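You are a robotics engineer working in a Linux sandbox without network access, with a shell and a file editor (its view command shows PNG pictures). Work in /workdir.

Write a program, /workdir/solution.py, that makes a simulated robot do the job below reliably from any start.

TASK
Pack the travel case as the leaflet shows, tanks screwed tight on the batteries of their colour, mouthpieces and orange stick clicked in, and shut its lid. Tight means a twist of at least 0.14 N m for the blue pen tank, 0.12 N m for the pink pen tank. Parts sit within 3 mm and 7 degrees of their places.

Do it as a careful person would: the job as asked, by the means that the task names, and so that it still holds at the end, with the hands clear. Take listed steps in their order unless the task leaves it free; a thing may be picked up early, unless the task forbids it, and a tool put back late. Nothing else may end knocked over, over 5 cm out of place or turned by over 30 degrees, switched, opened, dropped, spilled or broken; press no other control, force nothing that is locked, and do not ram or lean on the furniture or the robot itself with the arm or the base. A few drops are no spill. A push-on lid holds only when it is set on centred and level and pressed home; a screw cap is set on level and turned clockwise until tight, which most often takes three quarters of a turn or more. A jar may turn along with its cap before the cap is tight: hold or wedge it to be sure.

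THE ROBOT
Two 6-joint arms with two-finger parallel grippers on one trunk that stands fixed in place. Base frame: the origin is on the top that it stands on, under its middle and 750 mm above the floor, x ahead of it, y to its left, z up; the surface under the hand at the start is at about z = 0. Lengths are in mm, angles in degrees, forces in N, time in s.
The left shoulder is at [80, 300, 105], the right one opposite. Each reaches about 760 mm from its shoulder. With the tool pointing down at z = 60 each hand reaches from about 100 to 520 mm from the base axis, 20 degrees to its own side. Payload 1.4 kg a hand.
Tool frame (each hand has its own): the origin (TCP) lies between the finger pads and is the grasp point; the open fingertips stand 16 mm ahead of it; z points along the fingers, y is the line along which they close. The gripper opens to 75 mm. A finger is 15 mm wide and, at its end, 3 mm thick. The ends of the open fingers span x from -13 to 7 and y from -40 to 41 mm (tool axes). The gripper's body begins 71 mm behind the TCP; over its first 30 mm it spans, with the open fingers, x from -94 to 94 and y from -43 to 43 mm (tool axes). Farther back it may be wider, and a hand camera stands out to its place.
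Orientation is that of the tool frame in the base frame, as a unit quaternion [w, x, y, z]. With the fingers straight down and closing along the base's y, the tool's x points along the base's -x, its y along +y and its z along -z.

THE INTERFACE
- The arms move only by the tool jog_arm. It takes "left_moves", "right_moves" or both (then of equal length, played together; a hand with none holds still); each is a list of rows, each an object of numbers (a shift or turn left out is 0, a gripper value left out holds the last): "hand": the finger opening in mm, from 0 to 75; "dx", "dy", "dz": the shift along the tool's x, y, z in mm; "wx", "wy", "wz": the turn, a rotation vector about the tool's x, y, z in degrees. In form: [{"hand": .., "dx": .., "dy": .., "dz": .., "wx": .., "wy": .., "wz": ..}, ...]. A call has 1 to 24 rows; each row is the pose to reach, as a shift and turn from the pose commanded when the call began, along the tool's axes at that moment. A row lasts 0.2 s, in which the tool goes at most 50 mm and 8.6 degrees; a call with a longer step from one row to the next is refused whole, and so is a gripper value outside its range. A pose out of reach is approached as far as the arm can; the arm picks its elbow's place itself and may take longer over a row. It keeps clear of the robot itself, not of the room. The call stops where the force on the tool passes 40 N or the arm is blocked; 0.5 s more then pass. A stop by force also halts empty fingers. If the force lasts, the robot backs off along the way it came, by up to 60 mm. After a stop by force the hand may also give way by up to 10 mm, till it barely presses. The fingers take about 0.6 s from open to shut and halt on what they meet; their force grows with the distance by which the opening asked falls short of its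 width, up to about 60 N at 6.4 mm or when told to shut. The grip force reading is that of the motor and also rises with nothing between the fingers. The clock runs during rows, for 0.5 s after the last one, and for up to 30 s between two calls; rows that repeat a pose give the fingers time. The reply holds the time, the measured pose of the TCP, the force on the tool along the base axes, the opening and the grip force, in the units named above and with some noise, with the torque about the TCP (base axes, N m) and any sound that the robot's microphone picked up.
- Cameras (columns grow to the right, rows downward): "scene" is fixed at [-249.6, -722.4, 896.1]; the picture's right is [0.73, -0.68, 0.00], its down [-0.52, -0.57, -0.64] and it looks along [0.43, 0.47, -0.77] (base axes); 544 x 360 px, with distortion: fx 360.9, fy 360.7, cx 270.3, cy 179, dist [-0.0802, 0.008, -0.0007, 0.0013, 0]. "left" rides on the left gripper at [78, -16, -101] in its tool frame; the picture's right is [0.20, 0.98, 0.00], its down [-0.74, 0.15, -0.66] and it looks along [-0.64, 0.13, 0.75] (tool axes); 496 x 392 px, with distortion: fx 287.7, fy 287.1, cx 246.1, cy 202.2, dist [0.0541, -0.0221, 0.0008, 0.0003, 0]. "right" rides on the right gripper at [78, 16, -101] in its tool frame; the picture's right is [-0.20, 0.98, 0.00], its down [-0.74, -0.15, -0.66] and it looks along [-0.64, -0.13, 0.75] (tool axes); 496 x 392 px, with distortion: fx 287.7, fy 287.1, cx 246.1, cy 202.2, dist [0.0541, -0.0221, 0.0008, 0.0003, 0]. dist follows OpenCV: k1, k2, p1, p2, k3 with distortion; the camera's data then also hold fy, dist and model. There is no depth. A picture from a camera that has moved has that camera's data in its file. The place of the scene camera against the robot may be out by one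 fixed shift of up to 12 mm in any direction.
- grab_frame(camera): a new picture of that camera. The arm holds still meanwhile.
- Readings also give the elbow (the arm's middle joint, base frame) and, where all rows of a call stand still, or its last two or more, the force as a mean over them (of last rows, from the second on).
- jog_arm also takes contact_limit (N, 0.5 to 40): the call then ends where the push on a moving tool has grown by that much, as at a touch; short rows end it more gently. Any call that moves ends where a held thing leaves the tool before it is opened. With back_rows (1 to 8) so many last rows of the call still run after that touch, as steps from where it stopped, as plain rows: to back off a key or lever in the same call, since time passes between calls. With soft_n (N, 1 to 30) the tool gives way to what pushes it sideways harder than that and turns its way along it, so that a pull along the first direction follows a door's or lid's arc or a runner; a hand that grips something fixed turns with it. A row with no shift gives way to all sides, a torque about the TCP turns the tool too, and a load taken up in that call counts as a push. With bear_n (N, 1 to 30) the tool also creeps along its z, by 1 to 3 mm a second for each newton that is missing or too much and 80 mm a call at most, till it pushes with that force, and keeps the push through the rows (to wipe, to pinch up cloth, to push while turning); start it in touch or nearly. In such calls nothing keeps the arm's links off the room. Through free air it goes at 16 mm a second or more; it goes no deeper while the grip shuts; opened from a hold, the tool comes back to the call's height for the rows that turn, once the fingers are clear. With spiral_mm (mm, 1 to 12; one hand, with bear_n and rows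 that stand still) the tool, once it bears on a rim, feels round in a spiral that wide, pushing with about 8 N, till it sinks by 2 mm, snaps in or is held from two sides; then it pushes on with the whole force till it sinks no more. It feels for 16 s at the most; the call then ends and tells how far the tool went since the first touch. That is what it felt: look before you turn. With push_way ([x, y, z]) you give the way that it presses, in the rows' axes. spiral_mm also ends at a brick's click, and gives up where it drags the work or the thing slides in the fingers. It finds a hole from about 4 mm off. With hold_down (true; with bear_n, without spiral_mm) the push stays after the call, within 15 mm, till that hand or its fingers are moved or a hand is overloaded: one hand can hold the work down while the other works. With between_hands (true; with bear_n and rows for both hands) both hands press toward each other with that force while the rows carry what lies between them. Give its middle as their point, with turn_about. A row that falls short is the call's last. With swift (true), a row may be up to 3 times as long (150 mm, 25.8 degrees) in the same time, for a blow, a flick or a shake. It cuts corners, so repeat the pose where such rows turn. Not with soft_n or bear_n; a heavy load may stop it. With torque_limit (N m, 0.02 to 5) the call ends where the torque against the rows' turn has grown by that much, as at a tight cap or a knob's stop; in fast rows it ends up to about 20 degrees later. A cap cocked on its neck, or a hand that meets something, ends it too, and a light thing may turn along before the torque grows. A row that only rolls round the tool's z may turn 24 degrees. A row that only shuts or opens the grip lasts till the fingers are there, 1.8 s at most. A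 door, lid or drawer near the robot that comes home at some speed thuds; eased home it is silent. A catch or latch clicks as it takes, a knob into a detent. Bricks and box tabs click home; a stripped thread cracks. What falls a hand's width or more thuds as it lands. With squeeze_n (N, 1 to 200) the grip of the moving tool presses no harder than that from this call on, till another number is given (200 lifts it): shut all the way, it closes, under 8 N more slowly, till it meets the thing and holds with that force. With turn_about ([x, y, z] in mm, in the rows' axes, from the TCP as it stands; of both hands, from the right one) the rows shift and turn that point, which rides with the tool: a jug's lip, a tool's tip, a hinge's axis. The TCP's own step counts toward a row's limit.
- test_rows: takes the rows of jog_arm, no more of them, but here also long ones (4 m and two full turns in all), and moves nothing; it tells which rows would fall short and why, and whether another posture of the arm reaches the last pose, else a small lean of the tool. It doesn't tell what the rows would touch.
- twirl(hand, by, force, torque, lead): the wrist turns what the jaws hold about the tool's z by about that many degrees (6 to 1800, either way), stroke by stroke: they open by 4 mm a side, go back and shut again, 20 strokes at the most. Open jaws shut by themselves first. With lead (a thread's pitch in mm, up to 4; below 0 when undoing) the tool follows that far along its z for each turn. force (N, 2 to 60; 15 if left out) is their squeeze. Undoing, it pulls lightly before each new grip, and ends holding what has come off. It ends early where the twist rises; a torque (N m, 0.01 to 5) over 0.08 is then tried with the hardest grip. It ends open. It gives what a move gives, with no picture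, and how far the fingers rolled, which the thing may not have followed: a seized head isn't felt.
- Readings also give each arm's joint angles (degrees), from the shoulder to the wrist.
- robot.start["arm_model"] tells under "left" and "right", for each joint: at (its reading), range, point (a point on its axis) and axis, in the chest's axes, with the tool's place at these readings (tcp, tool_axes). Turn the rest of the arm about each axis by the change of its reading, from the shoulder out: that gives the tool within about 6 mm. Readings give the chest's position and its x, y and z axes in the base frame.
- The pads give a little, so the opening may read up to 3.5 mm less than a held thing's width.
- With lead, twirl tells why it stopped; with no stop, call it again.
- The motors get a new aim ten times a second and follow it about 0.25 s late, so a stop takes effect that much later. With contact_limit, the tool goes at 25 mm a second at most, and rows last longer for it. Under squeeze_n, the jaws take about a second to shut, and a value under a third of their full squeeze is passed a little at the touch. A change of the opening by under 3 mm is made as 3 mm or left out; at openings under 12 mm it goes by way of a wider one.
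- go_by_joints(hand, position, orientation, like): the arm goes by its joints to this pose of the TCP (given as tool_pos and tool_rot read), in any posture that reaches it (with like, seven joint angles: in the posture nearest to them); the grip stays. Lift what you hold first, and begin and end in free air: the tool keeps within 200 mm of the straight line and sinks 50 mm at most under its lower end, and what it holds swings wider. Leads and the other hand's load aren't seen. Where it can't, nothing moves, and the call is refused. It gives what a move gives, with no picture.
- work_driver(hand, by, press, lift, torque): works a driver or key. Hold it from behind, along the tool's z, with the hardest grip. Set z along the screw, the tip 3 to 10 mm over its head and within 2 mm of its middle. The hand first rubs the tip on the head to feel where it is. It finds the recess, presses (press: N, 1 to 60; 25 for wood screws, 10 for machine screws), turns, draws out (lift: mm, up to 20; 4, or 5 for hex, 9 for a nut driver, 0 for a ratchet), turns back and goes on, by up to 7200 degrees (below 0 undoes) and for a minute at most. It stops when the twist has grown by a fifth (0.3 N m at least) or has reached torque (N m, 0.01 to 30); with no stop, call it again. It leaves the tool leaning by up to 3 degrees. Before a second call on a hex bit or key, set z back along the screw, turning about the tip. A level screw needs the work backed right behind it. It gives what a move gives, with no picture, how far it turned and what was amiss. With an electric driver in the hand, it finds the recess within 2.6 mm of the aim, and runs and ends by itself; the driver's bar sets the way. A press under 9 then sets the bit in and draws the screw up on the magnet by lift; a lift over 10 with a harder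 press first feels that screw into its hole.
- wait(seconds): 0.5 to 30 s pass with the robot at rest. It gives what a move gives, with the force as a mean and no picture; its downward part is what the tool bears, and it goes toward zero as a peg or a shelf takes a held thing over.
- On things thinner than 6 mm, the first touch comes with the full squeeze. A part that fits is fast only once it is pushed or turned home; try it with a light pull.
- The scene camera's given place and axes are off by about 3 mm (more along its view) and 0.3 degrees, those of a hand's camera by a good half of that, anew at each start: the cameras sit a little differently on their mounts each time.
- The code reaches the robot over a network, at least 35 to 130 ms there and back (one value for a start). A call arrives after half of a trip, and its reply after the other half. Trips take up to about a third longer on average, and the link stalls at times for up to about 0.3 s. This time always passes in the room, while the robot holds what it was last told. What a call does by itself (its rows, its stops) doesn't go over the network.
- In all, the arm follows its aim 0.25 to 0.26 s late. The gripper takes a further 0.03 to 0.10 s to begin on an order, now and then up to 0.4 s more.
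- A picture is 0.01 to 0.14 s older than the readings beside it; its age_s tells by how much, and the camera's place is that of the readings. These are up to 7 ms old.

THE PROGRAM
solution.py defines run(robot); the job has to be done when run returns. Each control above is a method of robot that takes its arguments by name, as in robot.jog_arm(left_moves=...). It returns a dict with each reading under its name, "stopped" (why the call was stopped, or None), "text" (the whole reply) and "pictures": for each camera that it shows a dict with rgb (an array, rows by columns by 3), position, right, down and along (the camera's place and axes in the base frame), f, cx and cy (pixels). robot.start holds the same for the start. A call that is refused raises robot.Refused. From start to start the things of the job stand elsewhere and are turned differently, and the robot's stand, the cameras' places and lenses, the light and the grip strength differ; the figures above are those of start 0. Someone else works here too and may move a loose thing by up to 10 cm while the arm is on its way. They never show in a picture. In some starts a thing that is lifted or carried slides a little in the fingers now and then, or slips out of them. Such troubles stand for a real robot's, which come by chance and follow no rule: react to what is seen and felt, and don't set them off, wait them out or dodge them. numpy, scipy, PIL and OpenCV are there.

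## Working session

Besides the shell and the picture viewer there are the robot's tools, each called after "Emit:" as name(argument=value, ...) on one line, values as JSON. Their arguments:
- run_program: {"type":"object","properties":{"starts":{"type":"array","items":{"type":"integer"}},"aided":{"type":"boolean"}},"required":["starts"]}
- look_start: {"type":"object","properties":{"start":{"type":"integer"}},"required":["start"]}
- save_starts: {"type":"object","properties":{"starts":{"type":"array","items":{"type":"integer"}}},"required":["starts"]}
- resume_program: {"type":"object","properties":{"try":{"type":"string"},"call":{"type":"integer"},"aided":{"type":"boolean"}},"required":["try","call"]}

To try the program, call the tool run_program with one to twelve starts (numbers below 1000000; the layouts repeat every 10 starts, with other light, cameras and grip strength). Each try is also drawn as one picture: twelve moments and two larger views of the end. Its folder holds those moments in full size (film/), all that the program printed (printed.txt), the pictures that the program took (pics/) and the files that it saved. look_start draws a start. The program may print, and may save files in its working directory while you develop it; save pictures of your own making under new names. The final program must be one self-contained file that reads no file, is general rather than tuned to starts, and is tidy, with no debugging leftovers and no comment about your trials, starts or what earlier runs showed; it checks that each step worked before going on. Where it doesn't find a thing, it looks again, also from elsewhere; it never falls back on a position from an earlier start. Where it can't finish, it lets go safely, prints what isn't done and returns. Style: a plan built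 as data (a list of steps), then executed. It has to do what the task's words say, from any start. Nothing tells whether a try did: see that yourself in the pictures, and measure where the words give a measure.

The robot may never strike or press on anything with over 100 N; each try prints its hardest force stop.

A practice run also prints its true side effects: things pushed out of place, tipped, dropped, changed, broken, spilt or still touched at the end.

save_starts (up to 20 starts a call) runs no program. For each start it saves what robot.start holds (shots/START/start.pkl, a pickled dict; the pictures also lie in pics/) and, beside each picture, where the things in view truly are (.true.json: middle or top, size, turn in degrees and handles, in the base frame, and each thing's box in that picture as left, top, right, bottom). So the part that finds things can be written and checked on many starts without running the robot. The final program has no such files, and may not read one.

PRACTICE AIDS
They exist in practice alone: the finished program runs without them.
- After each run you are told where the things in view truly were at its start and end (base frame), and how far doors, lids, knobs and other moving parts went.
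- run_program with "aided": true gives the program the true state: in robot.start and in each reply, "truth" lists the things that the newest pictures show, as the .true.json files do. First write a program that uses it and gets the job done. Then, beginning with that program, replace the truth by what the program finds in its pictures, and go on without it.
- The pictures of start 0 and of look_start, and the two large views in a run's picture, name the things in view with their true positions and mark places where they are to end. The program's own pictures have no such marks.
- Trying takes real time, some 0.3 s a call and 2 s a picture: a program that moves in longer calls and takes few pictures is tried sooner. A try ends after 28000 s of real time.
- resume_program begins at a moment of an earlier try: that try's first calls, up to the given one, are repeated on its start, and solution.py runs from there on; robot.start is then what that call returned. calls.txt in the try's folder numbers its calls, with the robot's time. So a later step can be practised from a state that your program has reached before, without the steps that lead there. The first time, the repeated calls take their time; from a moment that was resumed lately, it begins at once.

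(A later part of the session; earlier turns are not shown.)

View /workdir/v/a.png

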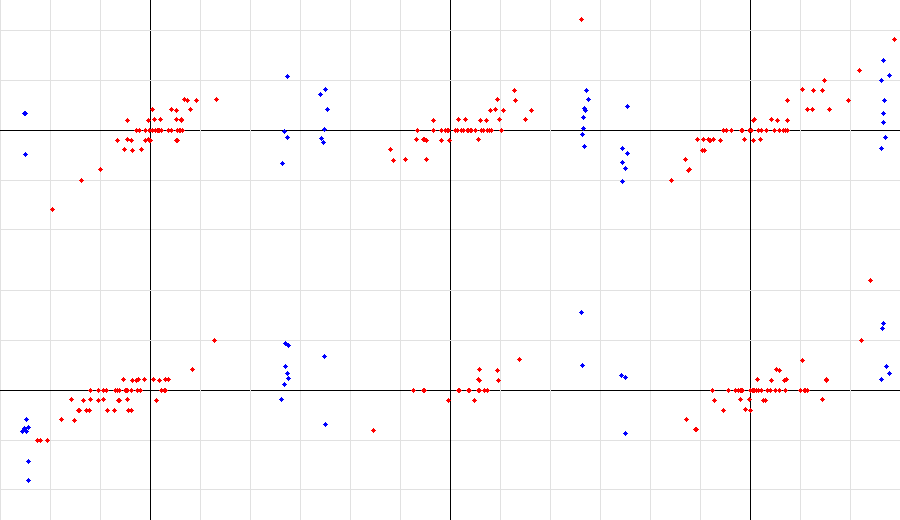

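View /workdir/v/b.png

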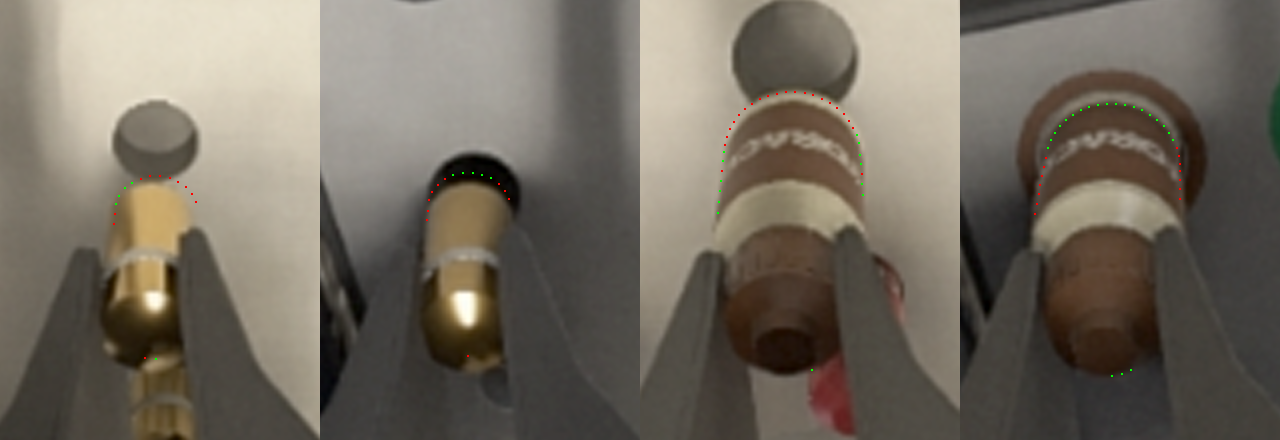

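```bash
cd /workdir && ls -la . src exp && cat mk.sh
```

```text
.:
total 27308
drwxr-xr-x  9 agent agent     4096 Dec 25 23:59 .
drwxr-xr-x 22 root  root      4096 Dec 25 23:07 ..
-rw-r--r--  1 agent agent     1583 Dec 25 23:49 an.py
-rw-r--r--  1 agent agent     3606 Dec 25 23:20 case_ba.py
-rw-r--r--  1 agent agent     1899 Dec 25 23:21 case_ba2.py
-rw-r--r--  1 agent agent    18158 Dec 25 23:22 case_f.pkl
-rw-r--r--  1 agent agent     5567 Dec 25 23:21 case_l.pkl
-rw-r--r--  1 agent agent     6350 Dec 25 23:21 case_v.pkl
-rw-r--r--  1 agent agent     1949 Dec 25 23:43 col1.py
-rw-r--r--  1 agent agent      812 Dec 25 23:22 ctl1.py
-rw-r--r--  1 agent agent     1028 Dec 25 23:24 ctl2.py
-rw-r--r--  1 agent agent      503 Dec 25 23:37 ctl3.py
-rw-r--r--  1 agent agent     2663 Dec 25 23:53 dims.py
-rw-r--r--  1 agent agent     1249 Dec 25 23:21 err1.py
-rw-r--r--  1 agent agent     1570 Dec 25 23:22 err2.py
drwxr-xr-x  2 agent agent     4096 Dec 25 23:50 exp
-rw-r--r--  1 agent agent     1864 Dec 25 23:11 explore_lib.py
-rw-r--r--  1 agent agent     2169 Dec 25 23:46 fake.py
-rw-r--r--  1 agent agent     1095 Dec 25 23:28 fing.py
-rw-r--r--  1 agent agent     2777 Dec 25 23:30 fing2.py
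-rw-r--r--  1 agent agent     1648 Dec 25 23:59 fr1.py
-rw-r--r--  1 agent agent     2528 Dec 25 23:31 hold1.py
-rw-r--r--  1 agent agent      712 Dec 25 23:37 hold2.py
-rw-r--r--  1 agent agent 27627313 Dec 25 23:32 hold_v.pkl
-rw-r--r--  1 agent agent     1639 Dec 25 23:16 kin_fit.py
-rw-r--r--  1 agent agent     2532 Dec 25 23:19 ld.py
-rwxr-xr-x  1 agent agent      175 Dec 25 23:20 mk.sh
-rw-r--r--  1 agent agent      695 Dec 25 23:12 mont.py
drwxr-xr-x  2 agent agent     4096 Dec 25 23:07 pics
-rw-r--r--  1 agent agent     1011 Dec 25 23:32 prof.py
drwxr-xr-x 15 agent agent     4096 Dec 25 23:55 runs
drwxr-xr-x 32 agent agent     4096 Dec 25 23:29 shots
-rw-r--r--  1 agent agent    63901 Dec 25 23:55 solution.py
drwxr-xr-x  2 agent agent     4096 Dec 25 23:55 src
drwxr-xr-x  3 agent agent     4096 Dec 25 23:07 start0
-rw-r--r--  1 agent agent      227 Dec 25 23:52 t.py
-rw-r--r--  1 agent agent    12980 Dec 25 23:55 trace.txt
-rw-r--r--  1 agent agent     1878 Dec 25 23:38 truth.pkl
-rw-r--r--  1 agent agent     1711 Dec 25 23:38 truth.py
-rw-r--r--  1 agent agent      578 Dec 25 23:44 ts1.py
drwxr-xr-x  2 agent agent     4096 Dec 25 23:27 v
-rw-r--r--  1 agent agent    61444 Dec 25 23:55 xl.py

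exp:
total 28
drwxr-xr-x 2 agent agent 4096 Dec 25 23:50 .
drwxr-xr-x 9 agent agent 4096 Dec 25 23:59 ..
-rw-r--r-- 1 agent agent 2050 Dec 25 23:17 e1.py
-rw-r--r-- 1 agent agent 1334 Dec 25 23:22 e2.py
-rw-r--r-- 1 agent agent 1228 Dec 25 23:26 e3.py
-rw-r--r-- 1 agent agent  127 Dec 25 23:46 e4.py
-rw-r--r-- 1 agent agent 2457 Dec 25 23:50 e5.py

src:
total 88
drwxr-xr-x 2 agent agent  4096 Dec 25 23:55 .
drwxr-xr-x 9 agent agent  4096 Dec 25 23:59 ..
-rw-r--r-- 1 agent agent  4953 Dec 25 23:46 a_kin.py
-rw-r--r-- 1 agent agent  6761 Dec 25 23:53 b_vis.py
-rw-r--r-- 1 agent agent  7533 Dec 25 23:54 c_shapes.py
-rw-r--r-- 1 agent agent  6521 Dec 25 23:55 d_things.py
-rw-r--r-- 1 agent agent  3087 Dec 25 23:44 e_search.py
-rw-r--r-- 1 agent agent  3627 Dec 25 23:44 f_belief.py
-rw-r--r-- 1 agent agent 12428 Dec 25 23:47 g_world.py
-rw-r--r-- 1 agent agent  5941 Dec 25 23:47 h_arm.py
-rw-r--r-- 1 agent agent  6235 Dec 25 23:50 i_find.py
-rw-r--r-- 1 agent agent  2490 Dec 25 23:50 j_hands.py
-rw-r--r-- 1 agent agent  1868 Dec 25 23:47 x_bot.py
#!/bin/bash
# mk.sh [exp file]: build xl.py (for analysis) and solution.py (experiment)
cat src/[a-w]_*.py src/x_bot.py > xl.py
[ -n "$1" ] && cat xl.py $1 > solution.py
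true
```

```bash
cd /workdir && cat src/a_kin.py src/b_vis.py src/c_shapes.py
```

```text
import math

import cv2
import numpy as np
from scipy.spatial import ConvexHull
from scipy.spatial.transform import Rotation

# ---------------------------------------------------------------- geometry

X, Y, Z = np.eye(3)


def vec(*a):
    return np.array(a, float)


def unit(v):
    return np.asarray(v, float) / np.linalg.norm(v)


def turn(w):
    """Rotation matrix of a rotation vector in degrees."""
    return cv2.Rodrigues(np.radians(np.asarray(w, float)))[0]


def turn_of(R):
    """Rotation vector, in degrees, of a rotation matrix."""
    return np.degrees(Rotation.from_matrix(R).as_rotvec())


def frame(p=(0, 0, 0), R=None):
    T = np.eye(4)
    T[:3, 3] = p
    if R is not None:
        T[:3, :3] = R
    return T


def spin(axis, deg):
    """Turn about X, Y or Z; one for each angle, if there are many."""
    k, a = int(np.argmax(axis)), np.radians(deg)
    i, j = (k + 1) % 3, (k + 2) % 3
    T = np.zeros(np.shape(a) + (4, 4))
    T[..., k, k] = T[..., 3, 3] = 1
    T[..., i, i] = T[..., j, j] = np.cos(a)
    T[..., j, i], T[..., i, j] = np.sin(a), -np.sin(a)
    return T


def shift(x=0.0, y=0.0, z=0.0):
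    return frame((x, y, z))


def inv(T):
    return frame(-T[:3, :3].T @ T[:3, 3], T[:3, :3].T)


def apply(T, pts):
    pts = np.asarray(pts, float)
    return pts @ np.swapaxes(T[..., :3, :3], -1, -2) + (T[..., None, :3, 3] if T.ndim > 2 else T[:3, 3])


def twist(v):
    return frame(v[:3], turn(v[3:6]))


def twist_of(T):
    return np.r_[T[:3, 3], turn_of(T[:3, :3])]


def blend(A, B, f):
    return A @ twist(twist_of(inv(A) @ B) * f)


def wrap(deg):
    return (deg + 180.0) % 360.0 - 180.0


def yaw_of(T):
    return math.degrees(math.atan2(T[1, 0], T[0, 0]))


def pointing(p, yaw=0.0, pitch=0.0, roll=0.0):
    """Tool pose: fingers down, leaned forward by pitch, headed by yaw, rolled about themselves."""
    return frame(p) @ spin(Z, yaw) @ spin(Y, 180 - pitch) @ spin(Z, roll)


# ---------------------------------------------------------------- arm model

SIDE = {"left": 1.0, "right": -1.0}
OTHER = {"left": "right", "right": "left"}
JOINT_REACH = vec(5, 6, 6, 4, 3, 2)
JOINT_LOW = vec(-148, -88, 2, -88, 2, -118)
JOINT_HIGH = vec(173, 118, 175, 88, 178, 118)
UPPER_ARM, FOREARM, WRIST = 264.0, (-60.0, 245.0), 74.0
HAND = vec(44.0, 0.0, 166.0)
MOUNT = {hand: shift(77.7, -16.1 * s, -100.7) @ spin(Z, 168.3 * s) @ spin(Y, 41.03) @ spin(Z, -90) for hand, s in SIDE.items()}
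LINK_WEIGHTS = ((1, 13, (0, 0, 132)), (2, 10, (-50, 0, 120)), (3, 4.5, (-20, 0, 60)), (4, 4, (0, 0, 10)), (5, 7, (0, 0, 70)))


def links(hand, q):
    """Frames of the six links and, last, of the tool."""
    s, q = SIDE[hand], np.transpose(q)
    steps = [shift(60, 300 * s, 105) @ spin(Z, -s * q[0]),
             shift(20) @ spin(Y, q[1]),
             shift(z=UPPER_ARM) @ spin(Y, q[2]),
             shift(FOREARM[0], 0, FOREARM[1]) @ spin(Y, q[3]),
             shift(z=WRIST) @ spin(X, -s * (q[4] - 90)),
             spin(Z, -s * q[5]),
             frame(HAND)]
    out = [steps[0]]
    for step in steps[1:]:
        out.append(out[-1] @ step)
    return out


def forward(hand, q):
    return links(hand, q)[-1]


def weight_torques(hand, q):
    """What the arm's own weight asks of each joint, roughly, in N m."""
    s, L = SIDE[hand], links(hand, q)
    axes = [-s * L[0][..., :3, 2], L[1][..., :3, 1], L[2][..., :3, 1], L[3][..., :3, 1], -s * L[4][..., :3, 0], -s * L[5][..., :3, 2]]
    torques = np.zeros(np.shape(q))
    for k, weight, centre in LINK_WEIGHTS:
        at = (L[k] @ np.r_[centre, 1])[..., :3]
        for j in range(1, k + 1):
            arm = at - L[j][..., :3, 3]
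            torques[..., j] += weight * (axes[j][..., 1] * arm[..., 0] - axes[j][..., 0] * arm[..., 1]) / 1000
    return torques


def inverse(hand, T):
    """Joint angles for a tool pose, or None if it is too far; the joints' ranges aren't applied."""
    s = SIDE[hand]
    w = apply(T, -HAND) - vec(60, 300 * s, 105)
    heading = math.degrees(math.atan2(w[1], w[0]))
    R = turn(-Z * heading) @ T[:3, :3]
    lean = math.degrees(math.atan2(R[0, 2], R[2, 2]))
    lean = (lean + 45) % 360 - 45
    side = math.degrees(math.asin(np.clip(-R[1, 2], -1, 1)))
    roll = math.degrees(math.atan2(R[1, 0], R[1, 1]))
    r = math.hypot(w[0], w[1]) - 20 - WRIST * math.sin(math.radians(lean))
    h = w[2] - WRIST * math.cos(math.radians(lean))
    fore = math.hypot(*FOREARM)
    c = (r * r + h * h - UPPER_ARM ** 2 - fore ** 2) / (2 * UPPER_ARM * fore)
    if abs(c) > 1:
        return None
    bend = math.acos(c)
    q2 = math.degrees(math.atan2(r, h) - math.atan2(fore * math.sin(bend), UPPER_ARM + fore * math.cos(bend)))
    q3 = math.degrees(bend - math.atan2(*FOREARM))
    return vec(-s * heading, q2, q3, lean - q2 - q3, 90 - s * side, -s * roll)


def joint_room(q):
    """Degrees left to the nearest joint stop."""
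    return -999.0 if q is None else float(min((q - JOINT_LOW).min(), (JOINT_HIGH - q).min()))


# ---------------------------------------------------------------- pictures and edge fitting

class Picture:
    """One picture with its lens, and the camera's pose as the robot reads it."""

    def __init__(self, data):
        self.rgb = np.asarray(data["rgb"], np.float32)
        self.height, self.width = self.rgb.shape[:2]
        self.f = vec(data["f"], data.get("fy", data["f"]))
        self.c = vec(data["cx"], data["cy"])
        self.dist = np.asarray(data.get("dist", np.zeros(5)), float)
        axes = np.array([data["right"], data["down"], data["along"]], float).T
        self.pose = frame(data["position"], Rotation.from_matrix(axes).as_matrix())
        self.smooth = cv2.GaussianBlur(self.rgb, (0, 0), 0.6)

    def pixels(self, pts):
        """Pixels of points in the camera's frame."""
        depth = np.maximum(pts[..., 2], 1.0)
        x, y = np.clip(pts[..., 0] / depth, -1.4, 1.4), np.clip(pts[..., 1] / depth, -1.4, 1.4)
        k1, k2, p1, p2, k3 = self.dist
        r2 = np.minimum(x * x + y * y, 1.6)
        k = 1 + r2 * (k1 + r2 * (k2 + r2 * k3))
        return np.stack([x * k + 2 * p1 * x * y + p2 * (r2 + 2 * x * x),
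                         y * k + p1 * (r2 + 2 * y * y) + 2 * p2 * x * y], -1) * self.f + self.c

    def rays(self, uv):
        K = np.array([[self.f[0], 0, self.c[0]], [0, self.f[1], self.c[1]], [0, 0, 1]])
        xy = cv2.undistortPoints(np.asarray(uv, float).reshape(-1, 1, 2), K, self.dist).reshape(-1, 2)
        return np.c_[xy, np.ones(len(xy))]

    def sample(self, uv, image=None):
        flat = uv.reshape(-1, 2).astype(np.float32)
        pad = -len(flat) % 1000
        flat = np.vstack([flat, np.zeros((pad, 2), np.float32)]).reshape(-1, 1000, 2)
        image = self.smooth if image is None else image
        out = cv2.remap(image, flat, None, cv2.INTER_LINEAR, borderMode=cv2.BORDER_REPLICATE)
        return out.reshape(-1, *image.shape[2:])[:uv.size // 2].reshape(uv.shape[:-1] + image.shape[2:])

    def frames(self, pts):
        """Which points of the camera's frame lie inside the picture."""
        uv = self.pixels(pts)
        return (pts[..., 2] > 20) & (uv > 3).all(-1) & (uv[..., 0] < self.width - 4) & (uv[..., 1] < self.height - 4)


def edges(points, along, outward, change):
    """Edge samples as rows: point, direction, the way out of the shape, and the colour's change on that way."""
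    points = np.atleast_2d(points)
    return np.hstack([points] + [np.broadcast_to(a, points.shape) for a in (along, outward, change)])


def straight_edge(a, b, outward, change, step=2.5, trim=1.0):
    a, b = np.asarray(a, float), np.asarray(b, float)
    length = np.linalg.norm(b - a)
    s = np.linspace(trim, length - trim, max(2, round(length / step)))
    return edges(a + np.outer(s, (b - a) / length), (b - a) / length, outward, change)


def round_edge(centre, radius, change, count=24):
    a = np.arange(count) * 2 * np.pi / count
    out = np.c_[np.cos(a), np.sin(a), 0 * a]
    return edges(np.asarray(centre) + radius * out, np.cross(Z, out), out, change)


def moved(T, E):
    R = T[:3, :3].T
    return np.hstack([apply(T, E[:, :3]), E[:, 3:6] @ R, E[:, 6:9] @ R, E[:, 9:]])


def edge_normals(pic, E):
    """Pixels of edge samples in the camera's frame, and their outward normals in the picture."""
    uv = pic.pixels(E[:, :3])
    t = pic.pixels(E[:, :3] + 0.1 * E[:, 3:6]) - uv
    n = np.c_[-t[:, 1], t[:, 0]] / (np.linalg.norm(t, axis=1, keepdims=True) + 1e-12)
    side = np.sum((pic.pixels(E[:, :3] + 0.1 * E[:, 6:9]) - uv) * n, 1)
    return uv, n * np.where(side < 0, -1.0, 1.0)[:, None]


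def edge_response(pic, uv, n, change, reach):
    """For each sample, how well the picture shows its change of colour at each half pixel along the normal."""
    s = np.arange(-reach - 1, reach + 1.01, 0.5)
    across, along = uv[:, None] + n[:, None] * s[None, :, None], n[:, None, ::-1] * vec(1, -1)
    colours = sum(pic.sample(across + k * along) for k in (-1.2, 0, 1.2)) / 3
    step = colours[:, 4:] - colours[:, :-4]
    size = np.linalg.norm(change, axis=1)
    known = size > 0
    way = change / np.maximum(size, 1e-9)[:, None]
    slope = np.where(known[:, None], np.einsum("nkc,nc->nk", step, way), np.linalg.norm(step, axis=2))
    light = np.maximum(colours[:, 4:], colours[:, :-4]).max(2) + 15
    return s[2:-2], slope, slope / light


def find_edges(pic, E, reach, least=0.04):
    """The picture's edge points that match edge samples given in the camera's frame."""
    uv, n = edge_normals(pic, E)
    s, slope, contrast = edge_response(pic, uv, n, E[:, 9:12], reach)
    peak = (slope[:, 1:-1] >= slope[:, :-2]) & (slope[:, 1:-1] > slope[:, 2:]) & (contrast[:, 1:-1] > least)
    merit = peak * np.sqrt(np.clip(contrast[:, 1:-1], 0, 0.5)) * np.exp(-0.5 * (s[1:-1] / (0.7 * reach)) ** 2)
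    k, rows = merit.argmax(1) + 1, np.arange(len(E))
    a, b, c = slope[rows, k - 1], slope[rows, k], slope[rows, k + 1]
    found = merit.max(1) > 0
    offset = s[k] + 0.25 * np.clip((a - c) / np.minimum(a - 2 * b + c, -1e-6), -1, 1)
    return uv + n * offset[:, None], n, found * np.clip(contrast[rows, k] / 0.25, 0, 1)


class Fit:
    """A body's pose in the camera's frame, what the picture tells of it (in the body's axes), and the share of edges met."""

    def __init__(self, pose, info, share, count):
        self.pose, self.info, self.share, self.count = pose, info, share, count


def fit_pose(pic, outline, start, prior_info, prior=None, reaches=(8, 5, 3, 2, 2)):
    """Move a body from start till its outline(pose) lies on the picture's edges, held near prior by prior_info."""
    pose, prior = start, start if prior is None else prior
    info, share, count = np.zeros((6, 6)), 0.0, 0
    nudges = [twist(0.01 * e) for e in np.eye(6)]
    for reach in reaches:
        E = outline(pose)
        if len(E) < 6:
            return Fit(pose, np.zeros((6, 6)), 0.0, 0)
        target, n, weight = find_edges(pic, moved(pose, E), reach)
        for scale in (0.5 * reach, 0.35 * reach, 0.25 * reach):
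            uv = pic.pixels(apply(pose, E[:, :3]))
            J = np.array([np.sum((pic.pixels(apply(pose @ D, E[:, :3])) - uv) * n, 1) / 0.01 for D in nudges]).T
            miss = np.sum((target - uv) * n, 1)
            w = weight / (1 + (miss / scale) ** 2) ** 2 / EDGE_NOISE ** 2
            info = J.T @ (J * w[:, None])
            pull = prior_info @ twist_of(inv(prior) @ pose)
            pose = pose @ twist(np.linalg.solve(info + prior_info, J.T @ (w * miss) - pull))
        met = (weight > 0) & (np.abs(miss) < 0.8)
        share, count = float(met.mean()), int(met.sum())
    return Fit(pose, info, share, count)


def loose(*sigmas):
    return np.diag(1.0 / np.square(np.asarray(sigmas, float)))


EDGE_NOISE = 0.7


# ---------------------------------------------------------------- shapes

class Solid:
    """A convex body, kept as its corners and its bounding planes."""

    def __init__(self, corners, planes=None):
        self.corners = np.asarray(corners, float)
        if planes is None:
            planes = np.unique(ConvexHull(self.corners).equations.round(5), axis=0)
        self.planes = planes

    def at(self, T):
        normals = self.planes[:, :3] @ T[:3, :3].T
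        return Solid(apply(T, self.corners), np.c_[normals, self.planes[:, 3] - normals @ T[:3, 3]])

    def gap(self, pts):
        """A lower bound of the distance to each point; below zero inside."""
        return (pts @ self.planes[:, :3].T + self.planes[:, 3]).max(-1)

    def hides(self, pts, eye, grow):
        near = pts @ self.planes[:, :3].T + self.planes[:, 3] - grow
        far = self.planes[:, :3] @ eye + self.planes[:, 3] - grow
        cut = near / np.where(np.abs(near - far) < 1e-9, 1e-9, near - far)
        enter = np.where(near > 0, cut, 0).max(1)
        leave = np.where(far > 0, cut, 1).min(1)
        return (enter < leave) & ~((near > 0) & (far > 0)).any(1)


def box(x, y, z):
    return Solid([(a, b, c) for a in x for b in y for c in z])


def drum(z0, z1, r0, r1):
    a = np.arange(12) * np.pi / 6
    return Solid(np.vstack([np.c_[r * np.cos(a), r * np.sin(a), 0 * a + z] for r, z in ((r0, z0), (r1, z1))]))


def unhidden(E, eye, solids, grow):
    for solid in solids:
        E = E[~solid.hides(E[:, :3], eye, grow)]
    return E


NO_EDGES = np.zeros((0, 12))
ANY, LIGHTER = vec(0, 0, 0), vec(1, 1, 1)


class Round:
    """A turned part along its z: sections (z0, z1, r0, r1, change at its outline), lines round it, and a bore on top."""

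    def __init__(self, sections, spots, lines=(), bore=None):
        self.sections, self.spots, self.lines, self.bore = sections, spots, lines, bore
        self.length = sections[-1][1]
        self.solids = [drum(*s[:4]) for s in sections]
        profile = [(0, 0, None)]
        for z0, z1, r0, r1, change in sections:
            profile += [(r0, z0, change)] * (abs(r0 - profile[-1][0]) > 0.5) + [(r1, z1, change)]
        profile.append((0, self.length, None))
        normals = [unit((b[1] - a[1], a[0] - b[0])) for a, b in zip(profile, profile[1:])]
        self.corners = [(r, z, change, m, n) for (r, z, change), m, n in zip(profile[1:], normals, normals[1:])
                        if change is not None and m[0] * n[1] - m[1] * n[0] > 0.05]

    def outline(self, eye):
        far, way = max(math.hypot(eye[0], eye[1]), 1e-6), math.atan2(eye[1], eye[0])
        found, step = [NO_EDGES], 1.2 * np.linalg.norm(eye) / far

        def ring(r, z):
            E = round_edge(z * Z, r, ANY, round(5 * r))
            return E, np.c_[E[:, 6:9] @ eye - r, np.full(len(E), eye[2] - z)]

        for z0, z1, r0, r1, change in self.sections:
            tangent = (r0 + (r1 - r0) / (z1 - z0) * (eye[2] - z0)) / far
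            if change is not None and abs(tangent) < 0.95 and z1 - z0 > 1.5 * step:
                for a in (way - math.acos(tangent), way + math.acos(tangent)):
                    out = vec(math.cos(a), math.sin(a), 0)
                    found.append(straight_edge(r0 * out + z0 * Z, r1 * out + z1 * Z, out, change, step, step / 2))
        for r, z, change, m, n in self.corners:
            E, sight = ring(r, z)
            E[:, 6:9], E[:, 9:] = E[:, 6:9] * (m + n)[0] + Z * (m + n)[1], change
            found.append(E[(sight @ m > 0) != (sight @ n > 0)])
        for z, r, change in self.lines:
            E, sight = ring(r, z)
            E[:, 6:9], E[:, 9:] = Z, change
            found.append(E[sight[:, 0] > 0.3 * np.linalg.norm(sight, axis=1)])
        if self.bore and eye[2] > self.length:
            found.append(round_edge(self.length * Z, self.bore, ANY, 14))
        return unhidden(np.vstack(found), eye, self.solids, -0.25)


def slab_outline(eye, half_x, half_y, z0, z1, change, bevel=0.0, step=1.5):
    """The edges of an upright box that stand against what lies behind it."""
    half, middle = vec(half_x, half_y, (z1 - z0) / 2), Z * (z0 + z1) / 2
    found = [NO_EDGES]
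    for k in range(3):
        i, j = (k + 1) % 3, (k + 2) % 3
        for a in (-1, 1):
            for b in (-1, 1):
                if (a * (eye - middle)[i] > half[i]) == (b * (eye - middle)[j] > half[j]):
                    continue
                along, corner = np.eye(3)[k], np.eye(3)[i] * a + np.eye(3)[j] * b
                centre = middle + corner * (half - bevel)
                out = unit(np.cross(along, eye - centre))
                out = out if out @ corner > 0 else -out
                run = along * (half[k] - bevel)
                found.append(straight_edge(centre + out * bevel - run, centre + out * bevel + run, out, change, step))
    return np.vstack(found)


def rim_edges(corners, z, change, step=2.5):
    """The sides of a flat outline whose corners run counter-clockwise."""
    pts = [vec(x, y, z) for x, y in corners]
    return np.vstack([straight_edge(a, b, np.cross(unit(b - a), Z), change, step)
                      for a, b in zip(pts, pts[1:] + pts[:1]) if np.linalg.norm(b - a) > 2.4])


def oblong(x, y, half_x, half_y):
    return [(x - half_x, y - half_y), (x + half_x, y - half_y), (x + half_x, y + half_y), (x - half_x, y + half_y)]


class Block:
    """A square part along its z: boxes (half x, half y, z0, z1, bevel, change at its outline), and a slot on top."""

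    def __init__(self, boxes, spots, slot=None):
        self.boxes, self.spots, self.slot = boxes, spots, slot
        self.length = boxes[-1][3]
        self.solids = [box((-x, x), (-y, y), (z0, z1)) for x, y, z0, z1, _, _ in boxes]

    def outline(self, eye):
        found = [NO_EDGES]
        for i, (x, y, z0, z1, bevel, change) in enumerate(self.boxes):
            if change is not None:
                E = slab_outline(eye, x, y, z0, z1, change, bevel)
                found.append(unhidden(E, eye, self.solids[:i] + self.solids[i + 1:], 0.3))
        if self.slot and eye[2] > self.length:
            found.append(rim_edges(oblong(0, 0, *self.slot), self.length, LIGHTER, 1.2))
        return np.vstack(found)


# ---------------------------------------------------------------- the hand as its own camera sees it

def finger_solids(opening):
    found = []
    for s in (-1, 1):
        def corners(*pts):
            return Solid([(x, s * (opening / 2 + t), z) for x, t, z in pts])
        kink = [(5.9, 0, -11), (5.9, 7.5, -11), (-31, 0, -11), (-31, 7.5, -11)]
        found += [corners((5.5, 0, 16.3), (5.5, 2.9, 16.3), (-7.5, 0, 16), (-7.5, 2.5, 16), *kink),
                  corners((6, 1, -56), (6, 26, -56), (-72, 1, -56), (-72, 26, -56), *kink)]
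    return found


def finger_edges(opening, eye):
    found = []
    for s in (-1, 1):
        def side(a, b, outward, step, trim):
            a, b = (vec(x, s * (opening / 2 + t), z) for x, t, z in (a, b))
            found.append(straight_edge(a, b, outward, LIGHTER, step, trim))
        tip_in, tip_out, kink, heel = (5.52, 0.08, 16.26), (5.52, 2.87, 16.26), (5.85, 7.48, -11.22), (-7.72, -0.32, 14.65)
        side(tip_out, kink, s * Y, 3, 3)
        side(kink, (5.74, 21.31, -44), s * Y, 2.2, 4)
        side(tip_in, tip_out, Z, 0.9, 0.85)
        if opening / 2 - s * eye[1] > 6:
            side(tip_in, heel, -s * Y, 2.2, 2.6)
            side(heel, (-51.91, 2.36, -35), -s * Y, 4, 8)
    return np.vstack(found)


RAIL = box((-95, 10), (-90, 90), (-76, -53))
```

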